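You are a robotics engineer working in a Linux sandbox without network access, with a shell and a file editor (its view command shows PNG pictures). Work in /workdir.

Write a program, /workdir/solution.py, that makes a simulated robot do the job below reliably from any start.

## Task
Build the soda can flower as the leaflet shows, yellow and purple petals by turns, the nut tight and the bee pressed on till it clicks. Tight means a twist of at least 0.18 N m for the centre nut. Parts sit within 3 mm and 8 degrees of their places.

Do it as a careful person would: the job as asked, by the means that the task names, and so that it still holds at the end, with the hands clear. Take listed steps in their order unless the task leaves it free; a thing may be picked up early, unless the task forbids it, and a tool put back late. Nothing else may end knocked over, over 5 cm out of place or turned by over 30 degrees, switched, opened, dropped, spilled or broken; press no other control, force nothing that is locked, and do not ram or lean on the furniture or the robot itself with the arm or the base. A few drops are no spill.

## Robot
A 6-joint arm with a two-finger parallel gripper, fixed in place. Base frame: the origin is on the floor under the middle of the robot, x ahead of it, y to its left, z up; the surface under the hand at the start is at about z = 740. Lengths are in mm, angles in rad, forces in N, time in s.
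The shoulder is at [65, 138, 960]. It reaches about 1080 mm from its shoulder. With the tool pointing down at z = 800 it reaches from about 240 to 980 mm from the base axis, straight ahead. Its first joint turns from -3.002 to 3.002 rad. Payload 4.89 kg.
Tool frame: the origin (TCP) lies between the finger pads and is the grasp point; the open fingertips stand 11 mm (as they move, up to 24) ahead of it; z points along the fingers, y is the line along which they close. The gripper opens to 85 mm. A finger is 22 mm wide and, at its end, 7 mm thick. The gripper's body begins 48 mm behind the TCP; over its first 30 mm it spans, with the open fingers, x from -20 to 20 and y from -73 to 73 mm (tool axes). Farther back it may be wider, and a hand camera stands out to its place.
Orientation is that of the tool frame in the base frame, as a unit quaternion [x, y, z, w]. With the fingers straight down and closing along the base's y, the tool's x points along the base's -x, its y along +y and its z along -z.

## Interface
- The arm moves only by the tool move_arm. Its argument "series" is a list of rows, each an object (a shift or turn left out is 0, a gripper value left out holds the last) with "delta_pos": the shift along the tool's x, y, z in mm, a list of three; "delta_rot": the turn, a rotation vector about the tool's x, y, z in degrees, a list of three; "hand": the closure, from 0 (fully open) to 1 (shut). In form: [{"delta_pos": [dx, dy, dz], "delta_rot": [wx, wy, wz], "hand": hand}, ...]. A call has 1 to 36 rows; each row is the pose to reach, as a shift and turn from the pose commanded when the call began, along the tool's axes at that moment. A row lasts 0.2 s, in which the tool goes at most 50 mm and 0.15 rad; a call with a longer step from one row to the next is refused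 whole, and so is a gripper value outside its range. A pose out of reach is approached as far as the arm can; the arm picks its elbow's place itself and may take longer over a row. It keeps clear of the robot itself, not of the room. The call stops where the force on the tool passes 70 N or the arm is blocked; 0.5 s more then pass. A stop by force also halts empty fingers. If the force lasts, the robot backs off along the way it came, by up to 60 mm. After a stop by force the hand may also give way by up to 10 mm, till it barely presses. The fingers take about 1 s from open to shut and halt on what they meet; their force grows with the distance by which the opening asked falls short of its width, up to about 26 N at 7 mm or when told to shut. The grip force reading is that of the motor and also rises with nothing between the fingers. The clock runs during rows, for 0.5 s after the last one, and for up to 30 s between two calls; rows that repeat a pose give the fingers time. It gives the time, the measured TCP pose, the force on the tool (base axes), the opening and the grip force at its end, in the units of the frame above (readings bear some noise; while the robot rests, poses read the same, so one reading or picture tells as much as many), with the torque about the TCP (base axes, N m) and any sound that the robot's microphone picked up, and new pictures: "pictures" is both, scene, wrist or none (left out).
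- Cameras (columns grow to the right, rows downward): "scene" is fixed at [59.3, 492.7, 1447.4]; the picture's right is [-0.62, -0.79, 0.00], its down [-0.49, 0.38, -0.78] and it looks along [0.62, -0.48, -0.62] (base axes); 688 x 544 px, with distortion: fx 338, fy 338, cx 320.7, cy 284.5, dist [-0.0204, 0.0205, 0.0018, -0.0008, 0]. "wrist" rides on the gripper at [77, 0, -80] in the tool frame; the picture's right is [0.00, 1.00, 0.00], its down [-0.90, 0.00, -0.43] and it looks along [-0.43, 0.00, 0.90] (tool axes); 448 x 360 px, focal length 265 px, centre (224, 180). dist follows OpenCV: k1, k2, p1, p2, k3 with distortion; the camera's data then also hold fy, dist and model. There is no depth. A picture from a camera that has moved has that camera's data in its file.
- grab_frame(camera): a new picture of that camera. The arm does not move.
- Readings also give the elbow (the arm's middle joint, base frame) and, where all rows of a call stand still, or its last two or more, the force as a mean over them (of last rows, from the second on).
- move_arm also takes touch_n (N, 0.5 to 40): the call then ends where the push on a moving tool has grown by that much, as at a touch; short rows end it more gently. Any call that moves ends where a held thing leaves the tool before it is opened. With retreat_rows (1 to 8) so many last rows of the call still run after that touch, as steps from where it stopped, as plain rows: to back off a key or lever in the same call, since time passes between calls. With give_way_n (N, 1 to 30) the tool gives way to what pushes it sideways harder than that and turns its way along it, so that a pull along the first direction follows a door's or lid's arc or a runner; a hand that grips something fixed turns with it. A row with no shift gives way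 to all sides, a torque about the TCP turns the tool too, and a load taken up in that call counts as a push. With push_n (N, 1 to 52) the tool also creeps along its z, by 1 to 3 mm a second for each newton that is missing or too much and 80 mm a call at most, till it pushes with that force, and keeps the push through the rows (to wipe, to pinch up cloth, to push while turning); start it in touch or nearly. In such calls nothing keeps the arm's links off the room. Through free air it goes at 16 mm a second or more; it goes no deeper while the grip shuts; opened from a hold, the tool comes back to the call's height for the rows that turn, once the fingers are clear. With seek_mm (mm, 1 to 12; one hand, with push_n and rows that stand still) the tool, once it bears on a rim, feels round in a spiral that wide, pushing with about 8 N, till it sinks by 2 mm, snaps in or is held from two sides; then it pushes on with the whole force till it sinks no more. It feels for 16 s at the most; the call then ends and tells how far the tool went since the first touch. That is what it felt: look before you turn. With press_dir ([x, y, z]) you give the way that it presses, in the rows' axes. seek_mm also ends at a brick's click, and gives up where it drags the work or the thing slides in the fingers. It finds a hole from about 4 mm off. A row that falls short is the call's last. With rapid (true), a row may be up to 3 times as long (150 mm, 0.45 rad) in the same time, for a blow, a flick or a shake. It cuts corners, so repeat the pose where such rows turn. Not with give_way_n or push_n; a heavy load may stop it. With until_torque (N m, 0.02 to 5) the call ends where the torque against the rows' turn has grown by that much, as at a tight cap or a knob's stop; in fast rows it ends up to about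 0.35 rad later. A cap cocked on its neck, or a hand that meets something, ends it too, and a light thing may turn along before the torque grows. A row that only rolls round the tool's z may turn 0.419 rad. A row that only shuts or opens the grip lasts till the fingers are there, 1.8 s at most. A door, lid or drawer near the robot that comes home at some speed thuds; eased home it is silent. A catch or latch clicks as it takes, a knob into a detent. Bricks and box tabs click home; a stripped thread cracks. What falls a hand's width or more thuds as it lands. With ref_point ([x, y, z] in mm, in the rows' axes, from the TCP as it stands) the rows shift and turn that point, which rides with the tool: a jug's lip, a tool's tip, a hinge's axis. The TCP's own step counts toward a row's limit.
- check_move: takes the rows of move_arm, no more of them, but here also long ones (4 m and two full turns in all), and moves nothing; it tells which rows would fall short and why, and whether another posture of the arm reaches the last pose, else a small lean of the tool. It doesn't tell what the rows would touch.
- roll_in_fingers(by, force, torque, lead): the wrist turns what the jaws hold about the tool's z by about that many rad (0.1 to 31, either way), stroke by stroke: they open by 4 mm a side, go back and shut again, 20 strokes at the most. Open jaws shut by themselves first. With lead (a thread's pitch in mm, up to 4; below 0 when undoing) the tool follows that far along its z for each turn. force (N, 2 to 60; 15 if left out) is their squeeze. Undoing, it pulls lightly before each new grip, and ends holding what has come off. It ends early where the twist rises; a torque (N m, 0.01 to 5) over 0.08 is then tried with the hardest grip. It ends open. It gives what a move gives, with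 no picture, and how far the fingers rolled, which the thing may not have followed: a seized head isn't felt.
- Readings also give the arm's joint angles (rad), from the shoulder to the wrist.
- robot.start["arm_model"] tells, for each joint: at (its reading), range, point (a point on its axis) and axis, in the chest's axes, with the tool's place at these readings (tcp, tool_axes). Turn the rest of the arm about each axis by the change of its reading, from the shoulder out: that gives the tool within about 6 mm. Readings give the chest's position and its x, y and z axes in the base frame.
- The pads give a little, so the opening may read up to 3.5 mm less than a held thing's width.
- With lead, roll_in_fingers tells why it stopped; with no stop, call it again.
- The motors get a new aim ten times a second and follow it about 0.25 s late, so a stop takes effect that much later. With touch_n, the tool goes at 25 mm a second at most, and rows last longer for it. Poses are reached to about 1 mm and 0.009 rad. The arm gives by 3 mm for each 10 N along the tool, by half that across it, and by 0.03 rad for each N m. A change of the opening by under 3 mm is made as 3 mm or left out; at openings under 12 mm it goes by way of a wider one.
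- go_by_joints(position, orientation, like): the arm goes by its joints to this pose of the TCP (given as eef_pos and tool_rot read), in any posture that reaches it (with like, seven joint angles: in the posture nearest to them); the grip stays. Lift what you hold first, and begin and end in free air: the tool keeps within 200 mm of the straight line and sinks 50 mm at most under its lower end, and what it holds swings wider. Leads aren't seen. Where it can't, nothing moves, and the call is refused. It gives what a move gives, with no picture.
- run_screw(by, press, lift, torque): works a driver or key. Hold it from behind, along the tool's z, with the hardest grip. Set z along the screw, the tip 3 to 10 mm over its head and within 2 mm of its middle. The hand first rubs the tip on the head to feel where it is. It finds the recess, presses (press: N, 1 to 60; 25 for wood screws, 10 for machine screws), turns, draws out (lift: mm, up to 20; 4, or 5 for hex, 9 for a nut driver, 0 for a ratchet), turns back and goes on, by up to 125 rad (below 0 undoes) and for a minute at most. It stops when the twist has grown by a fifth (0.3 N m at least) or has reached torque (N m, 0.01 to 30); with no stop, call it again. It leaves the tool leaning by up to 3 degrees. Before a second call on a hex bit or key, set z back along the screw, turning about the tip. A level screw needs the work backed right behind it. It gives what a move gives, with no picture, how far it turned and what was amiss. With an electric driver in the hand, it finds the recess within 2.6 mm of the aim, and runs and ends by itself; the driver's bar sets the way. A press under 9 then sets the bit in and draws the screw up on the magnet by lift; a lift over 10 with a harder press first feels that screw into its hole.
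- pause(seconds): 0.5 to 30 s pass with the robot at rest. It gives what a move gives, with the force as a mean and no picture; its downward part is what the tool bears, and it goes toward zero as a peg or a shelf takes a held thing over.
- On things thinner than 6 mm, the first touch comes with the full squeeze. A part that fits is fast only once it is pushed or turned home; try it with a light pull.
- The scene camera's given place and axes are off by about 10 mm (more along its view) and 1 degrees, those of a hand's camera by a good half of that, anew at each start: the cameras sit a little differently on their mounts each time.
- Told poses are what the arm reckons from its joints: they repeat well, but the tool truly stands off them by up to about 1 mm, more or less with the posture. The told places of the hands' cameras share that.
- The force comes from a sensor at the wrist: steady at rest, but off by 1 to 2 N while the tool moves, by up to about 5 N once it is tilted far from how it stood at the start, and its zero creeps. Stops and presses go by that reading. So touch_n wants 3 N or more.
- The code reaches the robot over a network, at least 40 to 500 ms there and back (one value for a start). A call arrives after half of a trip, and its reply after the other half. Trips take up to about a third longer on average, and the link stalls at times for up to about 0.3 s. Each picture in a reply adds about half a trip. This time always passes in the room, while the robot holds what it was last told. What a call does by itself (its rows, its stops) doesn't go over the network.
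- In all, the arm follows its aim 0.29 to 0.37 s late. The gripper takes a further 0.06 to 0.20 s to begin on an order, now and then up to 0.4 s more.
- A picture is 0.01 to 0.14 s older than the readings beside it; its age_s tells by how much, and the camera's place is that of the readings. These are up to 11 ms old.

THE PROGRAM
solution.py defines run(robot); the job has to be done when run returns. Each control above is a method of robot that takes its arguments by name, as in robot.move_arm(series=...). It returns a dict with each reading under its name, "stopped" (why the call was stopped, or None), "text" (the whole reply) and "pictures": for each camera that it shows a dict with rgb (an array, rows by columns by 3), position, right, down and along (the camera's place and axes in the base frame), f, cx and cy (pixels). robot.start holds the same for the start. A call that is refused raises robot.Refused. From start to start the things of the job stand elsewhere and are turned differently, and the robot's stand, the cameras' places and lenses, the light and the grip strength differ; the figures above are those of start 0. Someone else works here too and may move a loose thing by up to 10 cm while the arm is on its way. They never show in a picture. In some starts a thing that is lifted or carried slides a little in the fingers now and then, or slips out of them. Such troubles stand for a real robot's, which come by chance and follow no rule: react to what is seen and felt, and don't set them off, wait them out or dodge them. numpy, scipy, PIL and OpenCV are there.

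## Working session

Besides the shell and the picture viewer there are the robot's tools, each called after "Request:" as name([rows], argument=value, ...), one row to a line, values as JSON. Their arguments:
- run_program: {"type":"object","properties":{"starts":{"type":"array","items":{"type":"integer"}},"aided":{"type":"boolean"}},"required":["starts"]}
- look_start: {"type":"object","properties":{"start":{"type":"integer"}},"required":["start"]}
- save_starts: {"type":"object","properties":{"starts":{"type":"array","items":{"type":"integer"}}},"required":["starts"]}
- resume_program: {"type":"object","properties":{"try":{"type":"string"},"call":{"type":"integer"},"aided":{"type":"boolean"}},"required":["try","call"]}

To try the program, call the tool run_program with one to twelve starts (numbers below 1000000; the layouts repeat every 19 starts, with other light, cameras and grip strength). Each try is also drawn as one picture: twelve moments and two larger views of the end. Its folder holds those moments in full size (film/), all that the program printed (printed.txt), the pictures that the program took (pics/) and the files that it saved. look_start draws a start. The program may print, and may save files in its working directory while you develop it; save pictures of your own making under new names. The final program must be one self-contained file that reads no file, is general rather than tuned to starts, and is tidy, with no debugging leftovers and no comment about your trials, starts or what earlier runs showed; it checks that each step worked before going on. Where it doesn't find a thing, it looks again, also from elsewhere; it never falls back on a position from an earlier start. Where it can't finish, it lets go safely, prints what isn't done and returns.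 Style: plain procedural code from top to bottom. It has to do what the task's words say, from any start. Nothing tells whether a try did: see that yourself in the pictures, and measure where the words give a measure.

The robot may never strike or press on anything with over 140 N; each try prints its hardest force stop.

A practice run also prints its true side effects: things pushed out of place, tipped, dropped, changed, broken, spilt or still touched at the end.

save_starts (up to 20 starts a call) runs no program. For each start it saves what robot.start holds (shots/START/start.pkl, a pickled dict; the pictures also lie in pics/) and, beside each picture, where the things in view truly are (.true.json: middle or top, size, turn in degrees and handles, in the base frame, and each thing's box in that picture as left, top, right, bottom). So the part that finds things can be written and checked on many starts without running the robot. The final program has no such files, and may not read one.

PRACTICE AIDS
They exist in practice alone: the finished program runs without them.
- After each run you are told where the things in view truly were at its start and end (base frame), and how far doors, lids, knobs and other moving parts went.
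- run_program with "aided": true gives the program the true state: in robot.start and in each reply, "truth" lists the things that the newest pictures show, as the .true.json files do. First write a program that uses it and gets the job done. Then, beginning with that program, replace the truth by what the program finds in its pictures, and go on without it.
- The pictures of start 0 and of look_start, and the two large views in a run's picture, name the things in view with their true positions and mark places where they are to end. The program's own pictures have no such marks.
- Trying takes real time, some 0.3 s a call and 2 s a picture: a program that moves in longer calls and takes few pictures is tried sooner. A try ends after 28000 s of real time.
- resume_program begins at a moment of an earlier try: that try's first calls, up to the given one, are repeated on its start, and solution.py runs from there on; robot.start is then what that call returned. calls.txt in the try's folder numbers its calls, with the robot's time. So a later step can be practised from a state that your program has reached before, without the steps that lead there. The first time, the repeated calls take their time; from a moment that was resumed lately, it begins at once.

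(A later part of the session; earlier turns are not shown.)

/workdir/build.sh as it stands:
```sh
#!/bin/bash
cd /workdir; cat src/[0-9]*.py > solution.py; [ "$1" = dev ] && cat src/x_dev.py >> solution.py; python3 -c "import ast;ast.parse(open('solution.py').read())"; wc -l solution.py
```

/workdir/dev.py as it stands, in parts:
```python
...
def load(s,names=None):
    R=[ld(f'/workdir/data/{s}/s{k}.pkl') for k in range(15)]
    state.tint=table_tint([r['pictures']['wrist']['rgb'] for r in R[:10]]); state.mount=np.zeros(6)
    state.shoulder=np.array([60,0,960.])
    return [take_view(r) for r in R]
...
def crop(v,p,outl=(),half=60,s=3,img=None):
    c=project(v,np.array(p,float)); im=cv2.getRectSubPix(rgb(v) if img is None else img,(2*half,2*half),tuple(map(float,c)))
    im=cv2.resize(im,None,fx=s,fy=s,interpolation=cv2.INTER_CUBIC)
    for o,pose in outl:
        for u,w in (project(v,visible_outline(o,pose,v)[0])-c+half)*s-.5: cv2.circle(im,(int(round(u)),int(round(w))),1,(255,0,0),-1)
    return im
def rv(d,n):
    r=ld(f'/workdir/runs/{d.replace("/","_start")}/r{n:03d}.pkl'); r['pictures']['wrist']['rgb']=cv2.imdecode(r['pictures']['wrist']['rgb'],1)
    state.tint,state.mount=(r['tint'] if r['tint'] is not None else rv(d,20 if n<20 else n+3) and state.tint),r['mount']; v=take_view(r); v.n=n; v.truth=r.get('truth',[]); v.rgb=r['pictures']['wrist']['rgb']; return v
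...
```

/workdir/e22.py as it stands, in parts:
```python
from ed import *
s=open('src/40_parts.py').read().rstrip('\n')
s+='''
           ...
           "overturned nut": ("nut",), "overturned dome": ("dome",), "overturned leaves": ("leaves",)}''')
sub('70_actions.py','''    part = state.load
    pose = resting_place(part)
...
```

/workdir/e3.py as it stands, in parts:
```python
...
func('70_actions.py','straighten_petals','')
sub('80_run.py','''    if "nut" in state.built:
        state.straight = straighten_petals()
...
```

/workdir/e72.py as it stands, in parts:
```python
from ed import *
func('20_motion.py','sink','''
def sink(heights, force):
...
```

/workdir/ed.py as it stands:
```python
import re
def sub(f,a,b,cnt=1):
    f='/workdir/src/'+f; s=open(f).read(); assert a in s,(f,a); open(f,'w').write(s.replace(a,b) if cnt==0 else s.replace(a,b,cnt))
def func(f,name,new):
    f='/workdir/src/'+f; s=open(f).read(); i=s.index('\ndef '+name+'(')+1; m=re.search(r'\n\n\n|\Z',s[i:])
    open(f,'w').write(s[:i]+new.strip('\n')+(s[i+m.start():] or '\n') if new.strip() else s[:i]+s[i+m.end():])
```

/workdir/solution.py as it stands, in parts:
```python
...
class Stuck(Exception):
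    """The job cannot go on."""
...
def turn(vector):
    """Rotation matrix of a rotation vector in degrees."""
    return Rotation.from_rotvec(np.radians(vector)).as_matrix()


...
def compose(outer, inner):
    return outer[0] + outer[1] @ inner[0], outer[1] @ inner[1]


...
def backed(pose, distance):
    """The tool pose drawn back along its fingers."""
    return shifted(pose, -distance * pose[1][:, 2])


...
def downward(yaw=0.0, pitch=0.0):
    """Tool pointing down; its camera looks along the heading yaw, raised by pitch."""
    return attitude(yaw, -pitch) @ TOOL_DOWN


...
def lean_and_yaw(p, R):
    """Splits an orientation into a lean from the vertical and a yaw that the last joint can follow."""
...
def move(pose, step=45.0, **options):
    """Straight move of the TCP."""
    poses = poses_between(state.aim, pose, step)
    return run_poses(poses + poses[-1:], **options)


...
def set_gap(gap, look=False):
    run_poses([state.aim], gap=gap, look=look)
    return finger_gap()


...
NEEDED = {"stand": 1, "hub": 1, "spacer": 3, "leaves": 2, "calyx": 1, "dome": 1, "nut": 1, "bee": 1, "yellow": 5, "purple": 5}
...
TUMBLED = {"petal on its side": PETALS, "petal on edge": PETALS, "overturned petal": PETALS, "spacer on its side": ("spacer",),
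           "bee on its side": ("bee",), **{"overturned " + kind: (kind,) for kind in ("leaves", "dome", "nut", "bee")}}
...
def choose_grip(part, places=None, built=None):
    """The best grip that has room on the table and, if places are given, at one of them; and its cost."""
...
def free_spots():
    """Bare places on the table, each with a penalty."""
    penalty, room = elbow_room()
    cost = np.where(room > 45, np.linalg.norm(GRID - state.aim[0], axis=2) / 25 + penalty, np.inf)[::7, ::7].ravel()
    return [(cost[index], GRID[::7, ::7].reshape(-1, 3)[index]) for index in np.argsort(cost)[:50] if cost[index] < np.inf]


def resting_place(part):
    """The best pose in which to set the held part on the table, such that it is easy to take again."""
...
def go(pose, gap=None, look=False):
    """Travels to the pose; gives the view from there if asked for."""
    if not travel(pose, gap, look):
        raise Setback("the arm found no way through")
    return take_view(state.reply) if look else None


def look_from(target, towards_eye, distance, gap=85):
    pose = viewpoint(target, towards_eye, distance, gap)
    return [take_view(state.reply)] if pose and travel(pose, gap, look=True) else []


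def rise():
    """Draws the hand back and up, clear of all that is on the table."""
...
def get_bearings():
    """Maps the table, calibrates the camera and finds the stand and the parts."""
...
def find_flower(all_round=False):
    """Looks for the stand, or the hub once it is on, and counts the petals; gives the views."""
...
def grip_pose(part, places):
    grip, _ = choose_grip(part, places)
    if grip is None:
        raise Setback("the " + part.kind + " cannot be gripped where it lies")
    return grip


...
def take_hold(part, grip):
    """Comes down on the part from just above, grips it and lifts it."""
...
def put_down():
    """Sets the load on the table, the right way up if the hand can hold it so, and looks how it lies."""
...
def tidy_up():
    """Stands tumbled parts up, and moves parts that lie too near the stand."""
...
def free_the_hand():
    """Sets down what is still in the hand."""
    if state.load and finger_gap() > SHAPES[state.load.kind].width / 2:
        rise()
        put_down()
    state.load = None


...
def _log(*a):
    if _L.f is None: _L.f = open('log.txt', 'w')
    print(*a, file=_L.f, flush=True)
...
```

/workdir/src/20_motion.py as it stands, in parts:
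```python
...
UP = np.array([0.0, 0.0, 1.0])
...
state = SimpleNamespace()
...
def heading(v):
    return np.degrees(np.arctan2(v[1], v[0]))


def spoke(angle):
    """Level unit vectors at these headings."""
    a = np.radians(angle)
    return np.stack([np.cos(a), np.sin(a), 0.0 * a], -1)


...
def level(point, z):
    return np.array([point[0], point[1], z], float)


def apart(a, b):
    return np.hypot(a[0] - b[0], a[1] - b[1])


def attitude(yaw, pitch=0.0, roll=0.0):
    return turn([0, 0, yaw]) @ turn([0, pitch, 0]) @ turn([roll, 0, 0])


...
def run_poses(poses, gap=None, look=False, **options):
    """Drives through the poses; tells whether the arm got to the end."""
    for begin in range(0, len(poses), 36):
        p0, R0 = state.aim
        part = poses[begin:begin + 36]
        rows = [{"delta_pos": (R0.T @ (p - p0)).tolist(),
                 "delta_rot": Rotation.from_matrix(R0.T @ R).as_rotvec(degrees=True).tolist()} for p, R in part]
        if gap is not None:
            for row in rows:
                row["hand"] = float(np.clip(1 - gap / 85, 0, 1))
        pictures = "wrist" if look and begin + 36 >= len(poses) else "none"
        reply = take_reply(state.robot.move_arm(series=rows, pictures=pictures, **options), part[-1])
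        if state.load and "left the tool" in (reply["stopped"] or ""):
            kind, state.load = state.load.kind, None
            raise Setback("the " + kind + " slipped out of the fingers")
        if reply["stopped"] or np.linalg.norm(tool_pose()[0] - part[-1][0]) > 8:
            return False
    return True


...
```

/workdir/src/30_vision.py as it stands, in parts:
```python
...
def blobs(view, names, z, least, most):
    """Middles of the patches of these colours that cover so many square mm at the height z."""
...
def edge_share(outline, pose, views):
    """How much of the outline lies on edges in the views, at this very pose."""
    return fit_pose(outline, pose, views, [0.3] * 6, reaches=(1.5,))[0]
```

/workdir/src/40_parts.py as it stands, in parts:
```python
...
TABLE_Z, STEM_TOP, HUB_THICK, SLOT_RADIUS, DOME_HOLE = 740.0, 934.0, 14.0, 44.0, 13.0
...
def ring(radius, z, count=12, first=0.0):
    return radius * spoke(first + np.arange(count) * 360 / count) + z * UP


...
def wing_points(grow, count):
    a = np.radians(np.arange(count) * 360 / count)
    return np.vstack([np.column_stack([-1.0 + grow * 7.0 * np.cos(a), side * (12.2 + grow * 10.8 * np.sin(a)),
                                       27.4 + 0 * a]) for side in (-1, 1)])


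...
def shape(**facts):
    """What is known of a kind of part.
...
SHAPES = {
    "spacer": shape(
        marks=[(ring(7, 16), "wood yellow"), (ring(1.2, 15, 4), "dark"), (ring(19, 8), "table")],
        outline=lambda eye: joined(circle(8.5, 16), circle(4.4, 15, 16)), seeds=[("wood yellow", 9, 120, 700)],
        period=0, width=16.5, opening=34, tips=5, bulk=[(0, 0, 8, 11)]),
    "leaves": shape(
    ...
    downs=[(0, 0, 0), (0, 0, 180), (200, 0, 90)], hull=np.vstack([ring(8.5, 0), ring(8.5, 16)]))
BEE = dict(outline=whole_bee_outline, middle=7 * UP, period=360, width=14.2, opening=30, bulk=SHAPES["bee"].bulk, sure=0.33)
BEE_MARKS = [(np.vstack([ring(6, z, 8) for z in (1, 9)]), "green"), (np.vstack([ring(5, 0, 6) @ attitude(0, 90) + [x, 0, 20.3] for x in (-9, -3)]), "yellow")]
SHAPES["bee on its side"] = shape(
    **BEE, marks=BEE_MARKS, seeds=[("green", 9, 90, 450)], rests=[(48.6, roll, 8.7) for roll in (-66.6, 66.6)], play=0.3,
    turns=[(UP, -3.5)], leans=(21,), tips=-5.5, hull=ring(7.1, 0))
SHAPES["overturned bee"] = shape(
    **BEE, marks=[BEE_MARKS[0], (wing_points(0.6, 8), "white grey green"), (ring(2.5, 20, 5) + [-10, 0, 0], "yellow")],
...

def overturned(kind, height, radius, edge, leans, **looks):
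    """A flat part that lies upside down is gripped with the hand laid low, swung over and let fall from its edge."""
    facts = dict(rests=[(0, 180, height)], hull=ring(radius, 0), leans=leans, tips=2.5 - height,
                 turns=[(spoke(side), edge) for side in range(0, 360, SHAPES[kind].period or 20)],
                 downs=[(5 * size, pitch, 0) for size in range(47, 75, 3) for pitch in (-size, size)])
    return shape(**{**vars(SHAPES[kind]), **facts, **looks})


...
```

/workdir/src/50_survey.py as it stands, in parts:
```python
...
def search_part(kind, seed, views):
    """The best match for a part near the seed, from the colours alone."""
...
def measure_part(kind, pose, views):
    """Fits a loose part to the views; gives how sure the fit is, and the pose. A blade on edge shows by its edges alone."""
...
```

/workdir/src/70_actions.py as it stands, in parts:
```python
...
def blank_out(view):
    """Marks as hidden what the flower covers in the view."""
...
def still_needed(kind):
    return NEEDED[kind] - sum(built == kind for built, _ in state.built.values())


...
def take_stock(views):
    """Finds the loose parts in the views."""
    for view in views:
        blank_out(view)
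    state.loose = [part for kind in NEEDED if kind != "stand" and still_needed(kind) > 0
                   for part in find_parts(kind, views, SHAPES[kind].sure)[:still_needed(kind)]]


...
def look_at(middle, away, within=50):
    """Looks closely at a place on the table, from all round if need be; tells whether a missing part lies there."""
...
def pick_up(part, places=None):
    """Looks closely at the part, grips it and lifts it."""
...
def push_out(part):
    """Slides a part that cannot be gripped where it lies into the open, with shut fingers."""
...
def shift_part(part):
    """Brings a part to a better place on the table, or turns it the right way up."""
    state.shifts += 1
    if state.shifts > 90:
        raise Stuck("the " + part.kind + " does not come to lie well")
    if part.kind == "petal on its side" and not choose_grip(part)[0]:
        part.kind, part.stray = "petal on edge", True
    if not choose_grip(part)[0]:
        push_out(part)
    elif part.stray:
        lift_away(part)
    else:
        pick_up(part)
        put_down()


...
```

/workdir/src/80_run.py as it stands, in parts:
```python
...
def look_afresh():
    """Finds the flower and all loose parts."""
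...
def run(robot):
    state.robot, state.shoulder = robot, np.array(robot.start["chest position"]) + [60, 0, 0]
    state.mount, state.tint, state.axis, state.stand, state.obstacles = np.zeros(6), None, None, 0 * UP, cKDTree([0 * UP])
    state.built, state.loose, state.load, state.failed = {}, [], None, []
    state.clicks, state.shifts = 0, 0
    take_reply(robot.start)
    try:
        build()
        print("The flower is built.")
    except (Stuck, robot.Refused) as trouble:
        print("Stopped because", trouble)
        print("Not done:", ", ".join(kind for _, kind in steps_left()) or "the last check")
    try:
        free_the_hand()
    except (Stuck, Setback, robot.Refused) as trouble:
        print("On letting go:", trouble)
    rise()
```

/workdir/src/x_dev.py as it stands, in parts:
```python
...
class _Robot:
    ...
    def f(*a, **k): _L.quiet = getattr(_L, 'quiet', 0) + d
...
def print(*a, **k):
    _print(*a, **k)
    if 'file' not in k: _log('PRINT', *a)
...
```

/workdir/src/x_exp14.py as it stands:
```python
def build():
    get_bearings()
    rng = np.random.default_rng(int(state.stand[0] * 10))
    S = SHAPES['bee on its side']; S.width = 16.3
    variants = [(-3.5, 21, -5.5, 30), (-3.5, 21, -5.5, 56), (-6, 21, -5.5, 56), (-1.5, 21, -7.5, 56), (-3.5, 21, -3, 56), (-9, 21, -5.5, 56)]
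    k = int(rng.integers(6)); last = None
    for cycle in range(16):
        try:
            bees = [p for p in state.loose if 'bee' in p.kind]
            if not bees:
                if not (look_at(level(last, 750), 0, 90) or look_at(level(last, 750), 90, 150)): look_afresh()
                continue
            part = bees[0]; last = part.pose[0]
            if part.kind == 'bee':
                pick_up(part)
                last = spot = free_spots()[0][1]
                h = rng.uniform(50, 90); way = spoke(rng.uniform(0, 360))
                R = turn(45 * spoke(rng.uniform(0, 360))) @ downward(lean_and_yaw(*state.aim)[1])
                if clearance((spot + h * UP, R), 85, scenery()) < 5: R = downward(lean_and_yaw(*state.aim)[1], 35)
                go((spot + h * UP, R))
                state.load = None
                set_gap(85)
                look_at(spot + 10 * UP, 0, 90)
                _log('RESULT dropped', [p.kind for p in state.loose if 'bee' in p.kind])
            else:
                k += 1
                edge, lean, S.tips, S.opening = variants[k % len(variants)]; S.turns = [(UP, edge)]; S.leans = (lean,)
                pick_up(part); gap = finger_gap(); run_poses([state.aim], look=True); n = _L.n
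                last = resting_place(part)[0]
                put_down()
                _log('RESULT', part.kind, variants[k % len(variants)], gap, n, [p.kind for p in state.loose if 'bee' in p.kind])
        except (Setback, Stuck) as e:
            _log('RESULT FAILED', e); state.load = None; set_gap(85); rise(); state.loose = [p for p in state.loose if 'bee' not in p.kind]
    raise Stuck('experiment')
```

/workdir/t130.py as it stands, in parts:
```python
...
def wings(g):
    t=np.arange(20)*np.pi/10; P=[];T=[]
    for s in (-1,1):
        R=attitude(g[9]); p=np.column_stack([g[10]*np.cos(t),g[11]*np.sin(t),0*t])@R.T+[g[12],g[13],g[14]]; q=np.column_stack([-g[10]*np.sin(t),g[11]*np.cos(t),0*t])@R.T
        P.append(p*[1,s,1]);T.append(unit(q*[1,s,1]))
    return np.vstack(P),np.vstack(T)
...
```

View /workdir/v/a.png

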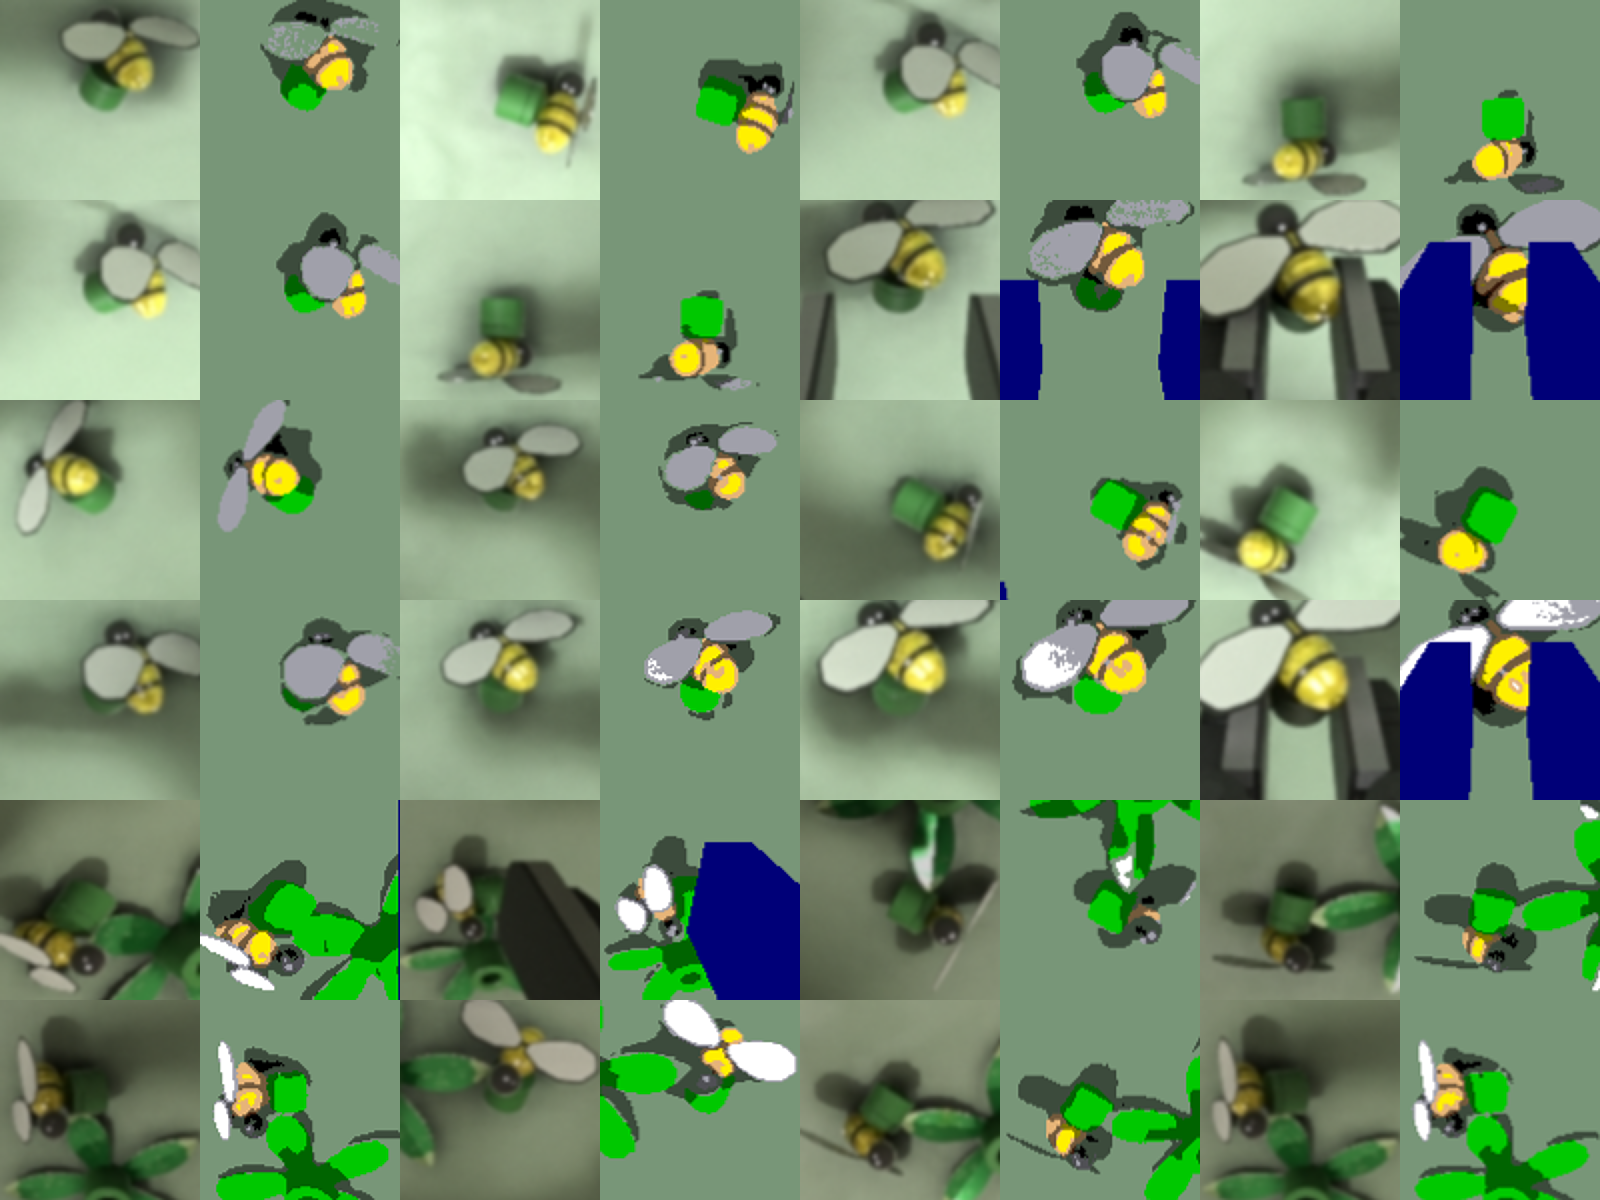

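```bash
cd /workdir && python3 - <<'E'
from ed import *
s=open('src/40_parts.py').read()
i=s.index("BEE = dict("); j=s.index("def overturned(")
s=s[:i]+'''BEE = dict(outline=whole_bee_outline, middle=13 * UP, period=360, width=15.5, opening=34, bulk=SHAPES["bee"].bulk, sure=0.42,
           hull=np.vstack([ring(7.1, 0), wing_points(1.0, 12), [(14, 0, 22), (-14, 0, 21)]]))
BEE_CAP = np.vstack([ring(6, z, 8) for z in (1, 9)])
BEE_BODY = np.vstack([ring(5, 0, 6) @ attitude(0, 90) + [x, 0, 20.3] for x in (-9, -3)])
BEE_SIDES = [(pitch, side * roll, 10.5) for pitch, roll in ((48.6, 66.6), (-58, 55.7)) for side in (-1, 1)]
SHAPES["bee on its side"] = shape(
    **BEE, marks=[(BEE_CAP, "green"), (BEE_CAP, "green white grey"), (BEE_BODY, "yellow wood"), (BEE_BODY, "yellow wood white grey"),
                  (ring(2.5, 20.5, 6) + [10.6, 0, 0], "dark yellow wood white grey")],
    seeds=[("green", 9, 90, 450), ("yellow", 13, 40, 260)], rests=BEE_SIDES, play=0.3, turns=[(UP, -5)], leans=(21,), tips=-5.5,
    downs=[(0, 0, 0)] + [(200, pitch, roll) for pitch, roll, _ in BEE_SIDES])
SHAPES["overturned bee"] = shape(
    **BEE, marks=[(BEE_CAP, "green"), (wing_points(0.6, 8), "white grey green"), (BEE_BODY[:6], "yellow wood green")],
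    seeds=[("green", 22, 90, 450)], rests=[(0, 180, 14.4)], turns=[(spoke(side), -11) for side in (-140, 140)], leans=(45, 55), tips=-11,
    downs=[(0, pitch, roll) for pitch, roll, _ in BEE_SIDES[:2]] + [(200, 0, 180)])


'''+s[j:]
open('src/40_parts.py','w').write(s)
E
cat > t138.py <<'E'
from dev import *
D=pickle.load(open('d71.pkl','rb'))
sets=[(f'071/{s}',*D[s,'bee']) for s in (0,3,8,13)]+[('069/91',(473,-146,750),[792,793,798]),('069/91',(455,-155,750),[1063,1064,1065,1066]),
('072/0',(398,-450,750),[30,31,32,33]),('072/0',(398,-450,750),[41,42,44]),('072/0',(467,-484,750),[56,57,58,59,65,66,75]),('072/8',(530,-461,750),[38,39,43,44,45,46,47,48]),('072/0',(395,-439,750),[98,99,100,101,103]),('072/0',(391,-458,750),[114,115,116,117]),('069/91',(472,-146,750),[35,36]),('072/0',(439,-485,750),[86,87])]
rows=[]; t0=time.time()
for run,c,ns in sets:
  c=np.array(c,float); ns=[n for n in ns if glob.glob(f'runs/{run.replace("/","_start")}/r{n:03d}.pkl')]
  for k0 in range(0,len(ns)-1):
    V=[rv(run,n) for n in ns[k0:k0+2]]; out=[]; best=None
    for k in ('bee','bee on its side','overturned bee'):
        seeds=[s for names,h,a,b in SHAPES[k].seeds for v in V for s in blobs(v,names,740+h,a,b) if apart(s,c)<40]
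        if not seeds: out.append('-'); continue
        sc2,pose=max((measure_part(k,search_part(k,np.array(s),V)[1],V) for s in (seeds[0],seeds[-1])),key=lambda f:f[0])
        out.append('%d %.2f sh %.2f %s'%(len(seeds),sc2,edge_share(SHAPES[k].outline,pose,V),np.r_[pose[0],heading(pose[1][:,2]),Rotation.from_matrix(pose[1]).as_euler('ZYX',degrees=True)[1:]].round().astype(int).tolist() if sc2>.4 else ''))
        if best is None or sc2/SHAPES[k].sure>best[0]: best=sc2/SHAPES[k].sure,k,pose
    print(run,ns[k0:k0+2],' | '.join(out))
    if best: rows+= [cv2.resize(crop(v,c,[(SHAPES[best[1]].outline,best[2])],half=40,s=4),(160,160)) for v in V[1:]]
while len(rows)%10: rows.append(rows[0]*0)
print(time.time()-t0)
cv2.imwrite('v/a.png',np.vstack([np.hstack(rows[i:i+10]) for i in range(0,len(rows),10)])[:,:,::-1])
E
python3 t138.py
```

```text
071/0 [107, 108] 1 0.08 sh 0.29  | 4 0.80 sh 0.75 [583, -426, 746, -47, 49, -67] | 2 0.30 sh 0.48 
071/0 [108, 109] - | 4 0.67 sh 0.48 [582, -428, 746, -23, 49, 66] | 2 0.26 sh 0.54 
071/0 [109, 110] - | 2 0.85 sh 0.68 [583, -427, 747, -49, 50, -66] | 1 0.25 sh 0.62 
071/0 [110, 111] - | 1 0.61 sh 0.54 [579, -433, 746, 0, -58, -56] | 1 0.30 sh 0.49 
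071/3 [114, 115] 1 0.10 sh 0.47  | 4 0.83 sh 0.74 [418, -145, 748, 53, 49, -66] | 2 0.25 sh 0.57 
071/3 [115, 116] 1 0.19 sh 0.44  | 4 0.82 sh 0.71 [417, -144, 747, 50, 49, -67] | 2 0.26 sh 0.66 
071/3 [116, 117] - | 2 0.74 sh 0.52 [420, -145, 746, 75, 49, 65] | 1 0.20 sh 0.55 
071/3 [117, 118] - | 2 0.77 sh 0.52 [423, -143, 747, 124, -58, -56] | 1 0.28 sh 0.47 
071/8 [117, 118] - | 5 0.79 sh 0.61 [458, -398, 747, -88, 49, 67] | 2 0.24 sh 0.39 
071/8 [118, 119] - | 3 0.76 sh 0.57 [458, -398, 747, -86, 48, 67] | 1 0.27 sh 0.52 
071/8 [119, 120] - | 2 0.89 sh 0.78 [459, -399, 746, -88, -60, -58] | 1 0.18 sh 0.41 
071/8 [120, 121] - | 4 0.74 sh 0.62 [458, -398, 746, -82, 48, 67] | 2 0.21 sh 0.29 
071/13 [116, 117] 1 0.25 sh 0.34  | 3 0.32 sh 0.35  | 2 0.66 sh 0.55 [465, 138, 767, -33, 0, 180]
071/13 [117, 118] 2 0.21 sh 0.41  | 3 0.25 sh 0.38  | 2 0.63 sh 0.47 [467, 138, 767, -43, 0, 180]
071/13 [118, 119] 1 0.06 sh 0.26  | 4 0.40 sh 0.35  | 2 0.71 sh 0.55 [466, 138, 767, -29, 0, 180]
071/13 [119, 120] 1 0.29 sh 0.28  | 4 0.44 sh 0.50 [474, 140, 746, -158, 49, -68] | 2 0.74 sh 0.60 [466, 139, 767, -31, 0, 180]
069/91 [792, 793] - | 4 0.85 sh 0.79 [471, -154, 748, -72, 50, 66] | 2 0.22 sh 0.57 
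069/91 [793, 798] - | 4 0.85 sh 0.74 [471, -154, 747, -71, 50, 65] | 2 0.17 sh 0.60 
069/91 [1063, 1064] - | 4 0.79 sh 0.63 [466, -147, 748, -84, 49, 65] | 2 0.27 sh 0.57 
069/91 [1064, 1065] - | 4 0.79 sh 0.72 [466, -147, 747, -81, 49, 67] | 2 0.24 sh 0.54 
069/91 [1065, 1066] - | 4 0.57 sh 0.50 [467, -149, 747, -93, 49, 61] | 2 0.24 sh 0.44 
072/0 [30, 31] - | 5 0.65 sh 0.65 [405, -443, 747, -60, 49, 65] | 2 0.21 sh 0.36 
072/0 [31, 32] - | 5 0.65 sh 0.60 [405, -443, 747, -57, 49, 64] | 2 0.18 sh 0.42 
072/0 [32, 33] - | 4 0.63 sh 0.59 [406, -443, 747, -61, 49, 62] | 2 0.13 sh 0.29 
072/0 [41, 42] - | 4 0.62 sh 0.60 [405, -443, 747, -56, 47, 62] | 2 0.13 sh 0.30 
072/0 [42, 44] - | 3 0.57 sh 0.63 [406, -443, 747, -59, 48, 63] | 1 0.19 sh 0.38 
072/0 [56, 57] - | 2 0.49 sh 0.64 [468, -485, 746, 148, 48, 65] | 1 0.20 sh 0.45 
072/0 [57, 58] - | 1 0.52 sh 0.39 [466, -485, 747, 123, 51, -66] | 1 0.22 sh 0.36 
072/0 [58, 59] - | 3 0.79 sh 0.62 [468, -484, 748, 152, 49, 66] | 2 0.22 sh 0.41 
072/0 [59, 65] - | 3 0.50 sh 0.51 [466, -484, 747, 145, 52, 65] | 1 0.16 sh 0.34 
072/0 [65, 66] - | 3 0.42 sh 0.53 [467, -485, 746, 147, 46, 64] | 1 0.19 sh 0.29 
072/0 [66, 75] - | 5 0.48 sh 0.51 [468, -485, 746, 148, 50, 61] | 1 0.38 sh 0.46 
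072/8 [38, 39] 1 0.38 sh 0.29  | 2 0.51 sh 0.47 [539, -459, 746, -146, 49, 71] | 1 0.36 sh 0.39 
072/8 [39, 43] 1 0.18 sh 0.34  | 2 0.47 sh 0.57 [540, -460, 747, -157, -58, 58] | 2 0.34 sh 0.40 
072/8 [43, 44] - | 2 0.49 sh 0.59 [539, -459, 747, -156, -59, 58] | 2 0.33 sh 0.35 
072/8 [44, 45] - | 2 0.56 sh 0.39 [538, -459, 747, -146, -58, 53] | 2 0.30 sh 0.42 
072/8 [45, 46] 2 0.21 sh 0.23  | 3 0.46 sh 0.54 [539, -459, 746, -154, -57, 52] | 2 0.26 sh 0.34 
072/8 [46, 47] 2 0.12 sh 0.23  | 4 0.49 sh 0.55 [539, -459, 747, -151, -58, 53] | 2 0.19 sh 0.37 
072/8 [47, 48] - | 3 0.63 sh 0.45 [539, -460, 747, -165, -56, -55] | 2 0.32 sh 0.41 
072/0 [98, 99] - | 2 0.37 sh 0.42  | 2 0.76 sh 0.62 [397, -441, 767, -180, 0, 180]
072/0 [99, 100] - | 2 0.36 sh 0.43  | 2 0.62 sh 0.53 [397, -440, 767, 178, 0, -180]
072/0 [100, 101] - | 2 0.32 sh 0.40  | 1 0.55 sh 0.50 [395, -440, 767, 160, 0, -180]
072/0 [101, 103] - | 2 0.19 sh 0.39  | -
072/0 [114, 115] - | 4 0.49 sh 0.44 [390, -459, 746, 57, -59, 57] | 2 0.31 sh 0.46 
072/0 [115, 116] - | 3 0.60 sh 0.58 [392, -458, 747, 84, 49, 64] | 1 0.28 sh 0.36 
072/0 [116, 117] - | 3 0.52 sh 0.61 [392, -458, 747, 85, 48, 64] | 1 0.22 sh 0.41 
069/91 [35, 36] 4 0.66 sh 0.55 [473, -146, 740, 0, 0, 0] | 2 0.23 sh 0.35  | -
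072/0 [86, 87] 3 0.72 sh 0.41 [439, -485, 740, 0, 0, 0] | - | -
15.781494379043579
```

```bash
cd /workdir && python3 - <<'E'
from ed import *
sub('20_motion.py','''            kind, state.load = state.load.kind, None
''','''            kind, state.load = state.load.kind, None
            state.fallen.add(kind.split()[-1])
''')
sub('70_actions.py','''    """Finds the loose parts in the views."""
    for view in views:
        blank_out(view)
    state.loose = [part for kind in NEEDED if kind != "stand" and still_needed(kind) > 0
''','''    """Finds the loose parts in the views. Which way up a fallen nut or dome lies shows only from close by."""
    for view in views:
        blank_out(view)
    left_out = {"stand"} | state.fallen & {"nut", "dome"}
    state.loose = [part for kind in NEEDED if kind not in left_out and still_needed(kind) > 0
''')
sub('80_run.py','''    state.clicks, state.shifts = 0, 0''','''    state.clicks, state.shifts, state.fallen = 0, 0, set()''')
s=open('src/x_exp14.py').read()
s=s.replace("S = SHAPES['bee on its side']; S.width = 16.3","S = SHAPES['bee on its side']")
s=s.replace("[(-3.5, 21, -5.5, 30), (-3.5, 21, -5.5, 56), (-6, 21, -5.5, 56), (-1.5, 21, -7.5, 56), (-3.5, 21, -3, 56), (-9, 21, -5.5, 56)]","[(-5, 21, -5.5, 34), (-3, 21, -5.5, 56), (-5, 21, -5.5, 56), (-5, 21, -3.5, 56)]")
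s=s.replace("range(16)","range(20)").replace("h = rng.uniform(50, 90)","h = 48").replace("if not (look_at(level(last, 750), 0, 90) or look_at(level(last, 750), 90, 150)): look_afresh()","misses += 1\n                if misses > 3: break\n                if not look_at(level(last, 750), 0, 120): look_afresh()").replace("last = None","last = None; misses = 0")
s=s.replace("pick_up(part); gap","if not choose_grip(part)[0]:\n                    push_out(part); _log('RESULT pushed', [p.kind for p in state.loose if 'bee' in p.kind]); continue\n                pick_up(part); gap")
s=s.replace("[p.kind for p in state.loose if 'bee' in p.kind])\n        except","[(p.kind, (p.pose[0] - last).round()) for p in state.loose if 'bee' in p.kind])\n        except")
open('src/x_exp14.py','w').write(s)
E
./build.sh dev && cat src/x_exp14.py >> solution.py; python3 -c "import ast;ast.parse(open('solution.py').read())"
```

```text
2187 solution.py
```

Request:
run_program(starts=[3,13])

```text
start 3: the program ran to its end; ended at 698 s after 278 calls; force stops 0; side effects: none; picture: runs/073_start3/film.png
truly, at the start (base frame, mm): stem stand middle [695.0, -50.0, 837.0], turned -74.0 degrees; bamboo spacer middle [508.0, -329.0, 748.0], turned -118.0 degrees; collar with leaves middle [651.0, -455.0, 747.0], turned 82.0 degrees; bamboo spacer middle [506.0, -58.0, 748.0], turned 46.0 degrees; collar with leaves middle [908.0, -336.0, 747.0], turned 131.0 degrees; bamboo spacer middle [406.0, -132.0, 748.0], turned -35.0 degrees; five-pointed calyx middle [747.0, -381.0, 748.0], turned -133.0 degrees; slotted hub middle [617.0, -233.0, 753.0], turned -58.0 degrees; can bottom dome middle [521.0, -413.0, 748.0], turned 66.0 degrees; yellow petal middle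 [475.0, 252.0, 743.0], turned -159.0 degrees; yellow petal middle [604.0, 247.0, 761.0], turned 0.0 degrees; yellow petal middle [604.0, 205.0, 761.0], turned 0.0 degrees; yellow petal middle [429.0, 196.0, 743.0], turned 179.0 degrees; yellow petal middle [504.0, 68.0, 743.0], turned 4.0 degrees; purple petal middle [767.0, 284.0, 761.0], turned -1.0 degrees; purple petal middle [766.0, 242.0, 761.0], turned -1.0 degrees
truly, at the end (base frame, mm): stem stand middle [695.0, -50.0, 837.0], turned -74.0 degrees; bamboo spacer middle [508.0, -329.0, 748.0], turned -118.0 degrees; collar with leaves middle [651.0, -455.0, 747.0], turned 82.0 degrees; bamboo spacer middle [506.0, -58.0, 748.0], turned 46.0 degrees; collar with leaves middle [908.0, -336.0, 747.0], turned 131.0 degrees; bamboo spacer middle [406.0, -132.0, 748.0], turned -35.0 degrees; five-pointed calyx middle [747.0, -381.0, 748.0], turned -133.0 degrees; slotted hub middle [617.0, -233.0, 753.0], turned -58.0 degrees; can bottom dome middle [521.0, -413.0, 748.0], turned 66.0 degrees; yellow petal middle [475.0, 252.0, 743.0], turned -159.0 degrees; yellow petal middle [604.0, 247.0, 761.0], turned 0.0 degrees; yellow petal middle [604.0, 205.0, 761.0], turned 0.0 degrees; yellow petal middle [429.0, 196.0, 743.0], turned 179.0 degrees; yellow petal middle [504.0, 68.0, 743.0], turned 4.0 degrees; purple petal middle [767.0, 284.0, 761.0], turned -1.0 degrees; purple petal middle [766.0, 242.0, 761.0], turned -1.0 degrees
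Stopped because experiment
Not done: spacer, leaves, spacer, leaves, spacer, calyx, hub, yellow, yellow, yellow, yellow, yellow, purple, purple, purple, purple, purple, dome, nut, bee
calls 278 time 697.4

start 13: the program ran to its end; ended at 675 s after 258 calls; force stops 0; side effects: none; picture: runs/073_start13/film.png
truly, at the start (base frame, mm): stem stand middle [593.0, -90.0, 837.0], turned -91.0 degrees; bamboo spacer middle [519.0, -244.0, 748.0], turned 126.0 degrees; collar with leaves middle [791.0, -408.0, 747.0], turned 34.0 degrees; bamboo spacer middle [735.0, -298.0, 748.0], turned -164.0 degrees; collar with leaves middle [725.0, -112.0, 747.0], turned 73.0 degrees; bamboo spacer middle [626.0, -188.0, 748.0], turned 58.0 degrees; five-pointed calyx middle [351.0, -252.0, 748.0], turned -98.0 degrees; slotted hub middle [609.0, -270.0, 753.0], turned -90.0 degrees; can bottom dome middle [570.0, -398.0, 748.0], turned -125.0 degrees; yellow petal middle [452.0, 268.0, 743.0], turned -115.0 degrees; yellow petal middle [564.0, 264.0, 761.0], turned 5.0 degrees; yellow petal middle [567.0, 222.0, 761.0], turned 5.0 degrees; yellow petal middle [571.0, 181.0, 761.0], turned 5.0 degrees; yellow petal middle [360.0, 7.0, 743.0], turned -14.0 degrees; purple petal middle [829.0, 294.0, 743.0], turned -4.0 degrees; purple petal middle [714.0, 195.0, 761.0], turned -13.0 degrees
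truly, at the end (base frame, mm): stem stand middle [593.0, -90.0, 837.0], turned -91.0 degrees; bamboo spacer middle [519.0, -244.0, 748.0], turned 126.0 degrees; collar with leaves middle [791.0, -408.0, 747.0], turned 34.0 degrees; bamboo spacer middle [735.0, -298.0, 748.0], turned -164.0 degrees; collar with leaves middle [725.0, -112.0, 747.0], turned 73.0 degrees; five-pointed calyx middle [351.0, -252.0, 748.0], turned -98.0 degrees; slotted hub middle [609.0, -270.0, 753.0], turned -90.0 degrees; can bottom dome middle [570.0, -398.0, 748.0], turned -125.0 degrees; yellow petal middle [452.0, 268.0, 743.0], turned -115.0 degrees; yellow petal middle [564.0, 264.0, 761.0], turned 5.0 degrees; yellow petal middle [567.0, 222.0, 761.0], turned 5.0 degrees; yellow petal middle [571.0, 181.0, 761.0], turned 5.0 degrees; yellow petal middle [360.0, 7.0, 743.0], turned -14.0 degrees; purple petal middle [829.0, 294.0, 743.0], turned -4.0 degrees; purple petal middle [714.0, 195.0, 761.0], turned -13.0 degrees; purple petal middle [705.0, 154.0, 761.0], turned -13.0 degrees
Stopped because experiment
Not done: spacer, leaves, spacer, leaves, spacer, calyx, hub, yellow, yellow, yellow, yellow, yellow, purple, purple, purple, purple, purple, dome, nut, bee
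calls 258 time 675.3
```

```bash
cd /workdir; grep -h "RESULT\|Trace\|Error" runs/073_start*/log.txt
```

```text
RESULT dropped ['bee on its side']
RESULT bee on its side (-5, 21, -3.5, 56) 15.1 40 [('bee', array([ 17., -10.,  -6.]))]
RESULT dropped ['bee on its side']
RESULT FAILED a part is not where it was left
RESULT FAILED the bee on its side is not where it was
RESULT bee on its side (-5, 21, -5.5, 56) 15.1 98 [('bee', array([ 6., -5., -6.]))]
RESULT dropped ['bee on its side']
RESULT bee on its side (-5, 21, -3.5, 56) 15.1 125 [('bee', array([-2., -5., -6.]))]
RESULT dropped ['bee on its side']
RESULT FAILED the fingers met something at the bee on its side
RESULT bee on its side (-3, 21, -5.5, 56) 15.1 162 [('bee on its side', array([-0.,  0., -3.]))]
RESULT bee on its side (-5, 21, -5.5, 56) 15.1 178 [('bee', array([-15., -33.,  -5.]))]
RESULT dropped ['bee on its side']
RESULT bee on its side (-5, 21, -3.5, 56) 15.1 206 [('bee', array([-17.,  12.,  -6.]))]
RESULT dropped ['bee on its side']
RESULT bee on its side (-5, 21, -5.5, 34) 15.1 233 [('bee on its side', array([ 2.,  1., -2.]))]
RESULT bee on its side (-3, 21, -5.5, 56) 15.1 249 [('bee', array([-28.,  15.,  -4.]))]
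RESULT FAILED the bee is not where it was
RESULT overturned bee (-3, 21, -5.5, 56) 14.1 36 [('bee on its side', array([-0., -2., -6.]))]
RESULT bee on its side (-5, 21, -5.5, 56) 15.4 52 [('bee', array([ -5., -17.,  -6.]))]
RESULT dropped ['bee on its side']
RESULT bee on its side (-5, 21, -3.5, 56) 15.4 79 [('bee', array([ -3., -15.,  -6.]))]
RESULT dropped ['bee on its side']
RESULT bee on its side (-5, 21, -5.5, 34) 15.4 106 [('bee', array([-17., -21.,  -6.]))]
RESULT dropped ['overturned bee']
RESULT overturned bee (-3, 21, -5.5, 56) 14.4 133 [('bee on its side', array([-3.,  0., -6.]))]
RESULT bee on its side (-5, 21, -5.5, 56) 14.7 149 [('bee', array([24., -5., -6.]))]
RESULT dropped ['bee on its side']
RESULT bee on its side (-5, 21, -3.5, 56) 15.4 176 [('bee', array([ 10., -10.,  -6.]))]
RESULT dropped ['bee']
RESULT dropped ['bee on its side']
RESULT bee on its side (-5, 21, -5.5, 34) 14.7 214 [('bee on its side', array([-38.,   3.,   2.]))]
RESULT bee on its side (-3, 21, -5.5, 56) 14.7 230 [('bee', array([ 2., 16., -4.]))]
RESULT dropped ['bee on its side']
RESULT bee on its side (-5, 21, -5.5, 56) 15.4 258 [('bee', array([-9., -6., -6.]))]
RESULT dropped ['overturned bee']
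```

```bash
cd /workdir && grep -v "^   fit" runs/073_start3/log.txt | sed -n '1,62p' | cut -c1-220 | tail -45; grep -v "^   fit" runs/073_start13/log.txt | grep -B12 -A3 "RESULT FAILED" | cut -c1-170
```

```text
  stock nut(561 -76 740)0.56 yel(476 63 741)0.96 yel(574 244 749)0.94 yel(462 192 743)0.93 yel(574 201 749)0.86 yel(506 260 741)0.81 pur(738 156 750)0.90 pur(700 66 741)0.87 pur(738 198 748)0.86 pur(739 240 749)0.84 pur(
    #18 41s move  (617.7 -242.1 845.1) (-100 6 0) F (1.2 -0.4 0.4) g 85.1 PIC 
    #19 44s move  (622.7 -239.6 845.5) (-20 6 -0) F (0.1 0.4 0.2) g 85.1 PIC 
    #20 48s move  (621.2 -233.8 845.5) (60 6 -0) F (-0.3 0.5 -0.8) g 85.1 PIC 
  calib 8 0.12 (1.60 0.31 -11.22 -0.04 0.21 -0.22)
  calib 8 0.12 (1.61 0.30 -11.22 -0.04 0.21 -0.22)
  calib 8 0.12 (1.60 0.31 -11.22 -0.04 0.21 -0.22)
  stock hub(617 -233 740)0.99 spa(506 -58 740)1.00 spa(406 -133 740)1.00 spa(508 -329 740)0.97 lea(651 -455 740)0.94 lea(907 -336 740)0.93 cal(749 -378 740)0.98 dom(520 -413 740)0.92 nut(560 -78 740)0.95 bee(516 1 740)0.
 look_closer
  closer missing []
 pick bee (515.9 0.8 739.9)(170.6 0.0 0.0)
    #21 54s move  (516.5 1.5 832.7) (-10 0 0) F (0.3 -0.5 -0.9) g 66.6 PIC 
RESULT FAILED the bee is not where it was
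    #22 55s move  (516.6 1.3 832.7) (-10 0 0) F (0.3 -0.3 -0.8) g 85.1  
    #23 57s move  (516.5 1.2 863.3) (-10 0 0) F (-0.1 -0.2 -1.6) g 85.1  
    #24 60s move  (516.0 1.4 1060.2) (-10 -0 -0) F (-0.5 -0.1 -1.3) g 85.1  
    #25 65s move  (523.0 -4.5 832.1) (140 -6 0) F (0.4 -0.7 -0.5) g 85.1 PIC 
    #26 73s move  (522.3 6.2 831.8) (-132 -6 -1) F (-0.3 0.3 -0.7) g 85.1  
    #27 74s move  (523.2 6.5 831.9) (-140 -6 -0) F (-0.5 0.8 0.1) g 85.1 PIC 
  look_at (515.9 0.8 750.0) overturned bee(604.0 -3.4 767.4)(53.7 0.0 180.0)0.64
 pick overturned bee (604.0 -3.4 767.4)(53.7 0.0 180.0)
    #28 77s move  (608.3 -2.0 827.5) (-160 -6 -0) F (-0.8 0.0 -1.5) g 85.1 PIC 
    #29 84s move  (549.4 -15.9 823.7) (14 -45 0) F (0.1 -0.9 -1.2) g 34.6 PIC 
  measure overturned bee 0.48 (603.5 -3.5 767.4)(49.4 0.0 180.0)
  measure overturned bee 0.56 (601.2 -4.0 767.6)(59.4 0.0 180.0)
  recheck 0.56 
    #30 86s move  (548.2 -22.1 824.6) (19 -45 0) F (0.6 -1.1 -1.3) g 34.6  
    #31 87s move  (573.7 -13.5 796.3) (19 -45 0) F (0.1 -1.6 -1.6) g 34.6 PIC 
  measure overturned bee 0.48 (601.5 -3.9 767.6)(58.3 0.0 180.0)
  measure overturned bee 0.49 (602.3 -3.7 767.7)(58.3 0.0 180.0)
  recheck 0.49 
    #32 89s move T (589.1 -8.1 781.8) (18 -45 0) F (-0.4 -1.7 -1.5) g 34.6  
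    #33 91s move  (589.2 -8.1 782.1) (18 -45 0) F (-0.2 -2.3 -0.3) g 14.1  
    #34 93s move  (589.2 -8.2 797.3) (18 -45 0) F (0.1 -1.8 -2.0) g 14.1  
    #35 94s move  (589.2 -8.2 827.7) (18 -45 0) F (0.5 -1.9 -1.5) g 14.1  
    #36 95s move  (589.2 -8.3 827.8) (18 -45 0) F (0.1 -2.0 -1.5) g 14.1 PIC 
  resting (407.5 -274.1 753.4)(100.0 48.6 -66.6)
 put_down
  resting (407.5 -274.1 753.4)(100.0 48.6 -66.6)
    #37 101s move  (425.2 -276.3 803.0) (-10 60 -2) F (2.5 0.9 -0.8) g 14.1  
    #38 103s move  (425.3 -276.4 777.3) (-10 60 -2) F (2.2 1.1 -0.5) g 14.1  
    #39 104s move T (425.1 -276.5 763.4) (-10 60 -2) F (2.4 1.4 -1.1) g 14.1  
 let_go
    #40 106s move  (425.1 -276.6 763.6) (-10 60 -2) F (2.3 1.8 -0.5) g 33.9  
    #41 108s move  (459.7 -280.9 783.7) (-10 60 -2) F (1.3 1.3 -1.6) g 33.9 PIC 
  resting (390.3 -398.5 746.6)(-60.0 0.0 0.0)
    #69 182s move  (391.4 -419.3 799.9) (-88 69 0) F (-2.6 -2.3 -0.1) g 15.1  
    #70 184s move  (391.5 -418.6 774.0) (-88 69 0) F (-1.8 -2.1 -0.1) g 15.1  
    #71 186s move T (390.6 -419.5 760.1) (-88 69 0) F (-2.2 -2.7 -1.6) g 15.1  stopped in row 5: the force on the tool changed by as much as was asked; the commanded pose
 let_go
    #72 188s move  (390.5 -419.2 760.4) (-87 69 1) F (-2.4 -1.6 -0.6) g 33.5  
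    #73 190s move  (391.9 -456.5 773.8) (-87 69 1) F (-1.9 -2.2 -0.5) g 33.5 PIC 
    #74 194s move  (388.9 -390.0 832.4) (-80 -6 -0) F (0.4 0.6 -0.2) g 85.3 PIC 
    #75 197s move  (382.5 -395.3 832.2) (-20 -6 -0) F (0.6 0.3 0.2) g 85.3 PIC 
    #76 201s move  (389.0 -407.7 832.0) (80 -6 0) F (-0.3 0.5 0.1) g 85.3 PIC 
    #77 209s move  (399.9 -398.8 831.9) (180 -6 0) F (0.0 -0.5 0.2) g 85.3 PIC 
  look_at (390.3 -398.5 750.0) False
RESULT FAILED a part is not where it was left
    #78 211s move  (399.9 -398.8 831.9) (180 -6 0) F (0.1 -0.8 0.5) g 85.3  
    #79 212s move  (402.3 -398.2 861.5) (180 -6 0) F (-0.1 -0.3 0.4) g 85.3  
    #80 214s move  (402.5 -398.4 1060.4) (180 -0 0) F (-0.3 0.1 0.1) g 85.3  
    #81 217s move  (397.3 -404.5 831.9) (140 -6 0) F (-0.5 0.1 0.9) g 85.3 PIC 
    #82 221s move  (397.2 -392.7 832.3) (-140 -6 -0) F (0.0 -0.1 0.3) g 85.3 PIC 
  look_at (390.3 -398.5 750.0) bee on its side(401.3 -442.2 746.3)(-157.2 47.9 69.7)0.53
 pick bee on its side (401.3 -442.2 746.3)(-157.2 47.9 69.7)
    #83 226s move  (376.0 -426.2 820.1) (-20 -18 -0) F (-0.3 0.6 -0.5) g 85.3 PIC 
    #84 228s move  (390.5 -427.6 830.3) (-52 -8 0) F (-0.3 0.9 -0.4) g 60.1 PIC 
  measure bee on its side 0.23 (401.4 -442.7 746.3)(46.7 49.0 -71.3)
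  measure bee on its side 0.28 (400.5 -441.7 747.1)(-156.1 49.1 72.7)
RESULT FAILED the bee on its side is not where it was
    #85 230s move  (390.5 -427.6 830.3) (-52 -8 0) F (0.0 0.4 -0.3) g 85.3  
    #86 232s move  (388.0 -424.0 858.9) (-52 -8 0) F (0.6 0.5 -0.2) g 85.3  
    #87 234s move  (388.0 -424.3 1060.3) (-52 0 0) F (-1.2 0.3 0.0) g 85.3  
--
 pick bee on its side (406.3 -427.3 747.1)(24.8 49.2 66.9)
    #144 378s move  (432.9 -443.9 820.8) (160 -18 -0) F (0.0 -0.7 0.3) g 85.3 PIC 
    #145 380s move  (415.8 -437.8 830.6) (133 -6 0) F (-0.4 -0.6 -0.2) g 60.1 PIC 
  measure bee on its side 0.47 (406.3 -428.0 747.0)(29.1 48.9 67.4)
  measure bee on its side 0.48 (406.0 -428.0 746.6)(29.9 49.5 66.6)
  recheck 0.48 
    #146 382s move  (416.4 -437.1 829.9) (138 -6 0) F (-0.7 -0.3 -0.7) g 34.1  
    #147 383s move  (413.9 -436.2 796.5) (138 -6 1) F (-2.6 -1.1 11.8) g 34.8 PIC 
  measure bee on its side 0.41 (406.6 -427.2 746.7)(24.7 49.8 68.1)
  measure bee on its side 0.43 (406.5 -427.3 746.6)(26.2 48.6 67.7)
  recheck 0.43 
    #148 385s move T (413.9 -436.1 796.9) (138 -6 0) F (-1.2 -0.2 4.0) g 34.3  stopped in row 2: the force on the tool changed by as much as was asked; the commanded pose
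RESULT FAILED the fingers met something at the bee on its side
    #149 387s move  (414.0 -435.4 796.4) (138 -6 -0) F (-0.4 -0.5 -0.2) g 85.3  
    #150 388s move  (416.4 -437.8 825.6) (138 -6 -0) F (-0.1 0.4 -0.5) g 85.3  
    #151 391s move  (416.1 -438.5 1059.3) (138 0 -0) F (-0.4 0.9 0.0) g 85.3  
```

```bash
cd /workdir && sed -i 's/width=15.5, opening=34/width=15.5, opening=56/; s/leans=(21,), tips=-5.5/leans=(21,), tips=-4.5/' src/40_parts.py && cat > src/x_exp15.py <<'E'

def build():
    global find_again
    get_bearings(); find_flower()
    rng = np.random.default_rng(int(state.stand[0] * 10))
    real = find_again; find_again = lambda *a: None
    for kind in ('nut', 'dome', 'leaves', 'bee'):
        try:
            part = [p for p in state.loose if p.kind == kind][0]
            pick_up(part)
            if kind == 'bee':
                spot = free_spots()[0][1]
                go((spot + 55 * UP, turn(40 * spoke(rng.uniform(0, 360))) @ downward(lean_and_yaw(*state.aim)[1])))
                state.load = None; set_gap(85)
            else:
                pose = resting_place(part); put_down()
                part.kind = 'overturned ' + kind
                part.pose = level(pose[0], TABLE_Z + SHAPES[part.kind].rests[0][2]), pose[1] @ attitude(0, 0, 180)
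                state.loose.append(part)
                grip = grip_pose(part, None)
                go(backed(compose(part.pose, grip), 60), SHAPES[part.kind].opening)
                state.failed.append(compose(part.pose, grip))
                move(backed(compose(part.pose, grip), 22), step=20)
                take_hold(part, grip)
                put_down()
                spot = level(state.aim[0] + 60 * state.aim[1][:, 2], TABLE_Z)
                state.loose.append(SimpleNamespace(kind='hub', pose=(spot, np.eye(3)), stray=False))
                state.fallen.add(kind)
        except (Setback, Stuck) as e:
            _log('RESULT FAILED', kind, e); state.load = None; set_gap(85); rise()
    find_again = real
    for _ in range(5):
        try:
            free_the_hand(); look_afresh(); _log('RESULT found', [p.kind for p in state.loose if p.kind in TUMBLED], 'missing', list(filter(is_missing, NEEDED)))
            tidy_up(); _log('RESULT tidy', [p.kind for p in state.loose if p.kind in TUMBLED], 'missing', list(filter(is_missing, NEEDED)))
            break
        except Setback as e: _log('RESULT setback', e)
    rise(); look_from(np.array([480, -400, 740.]), UP, 420)
    raise Stuck('experiment')
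E
./build.sh dev && cat src/x_exp15.py >> solution.py; python3 -c "import ast;ast.parse(open('solution.py').read())"
```

```text
2187 solution.py
```

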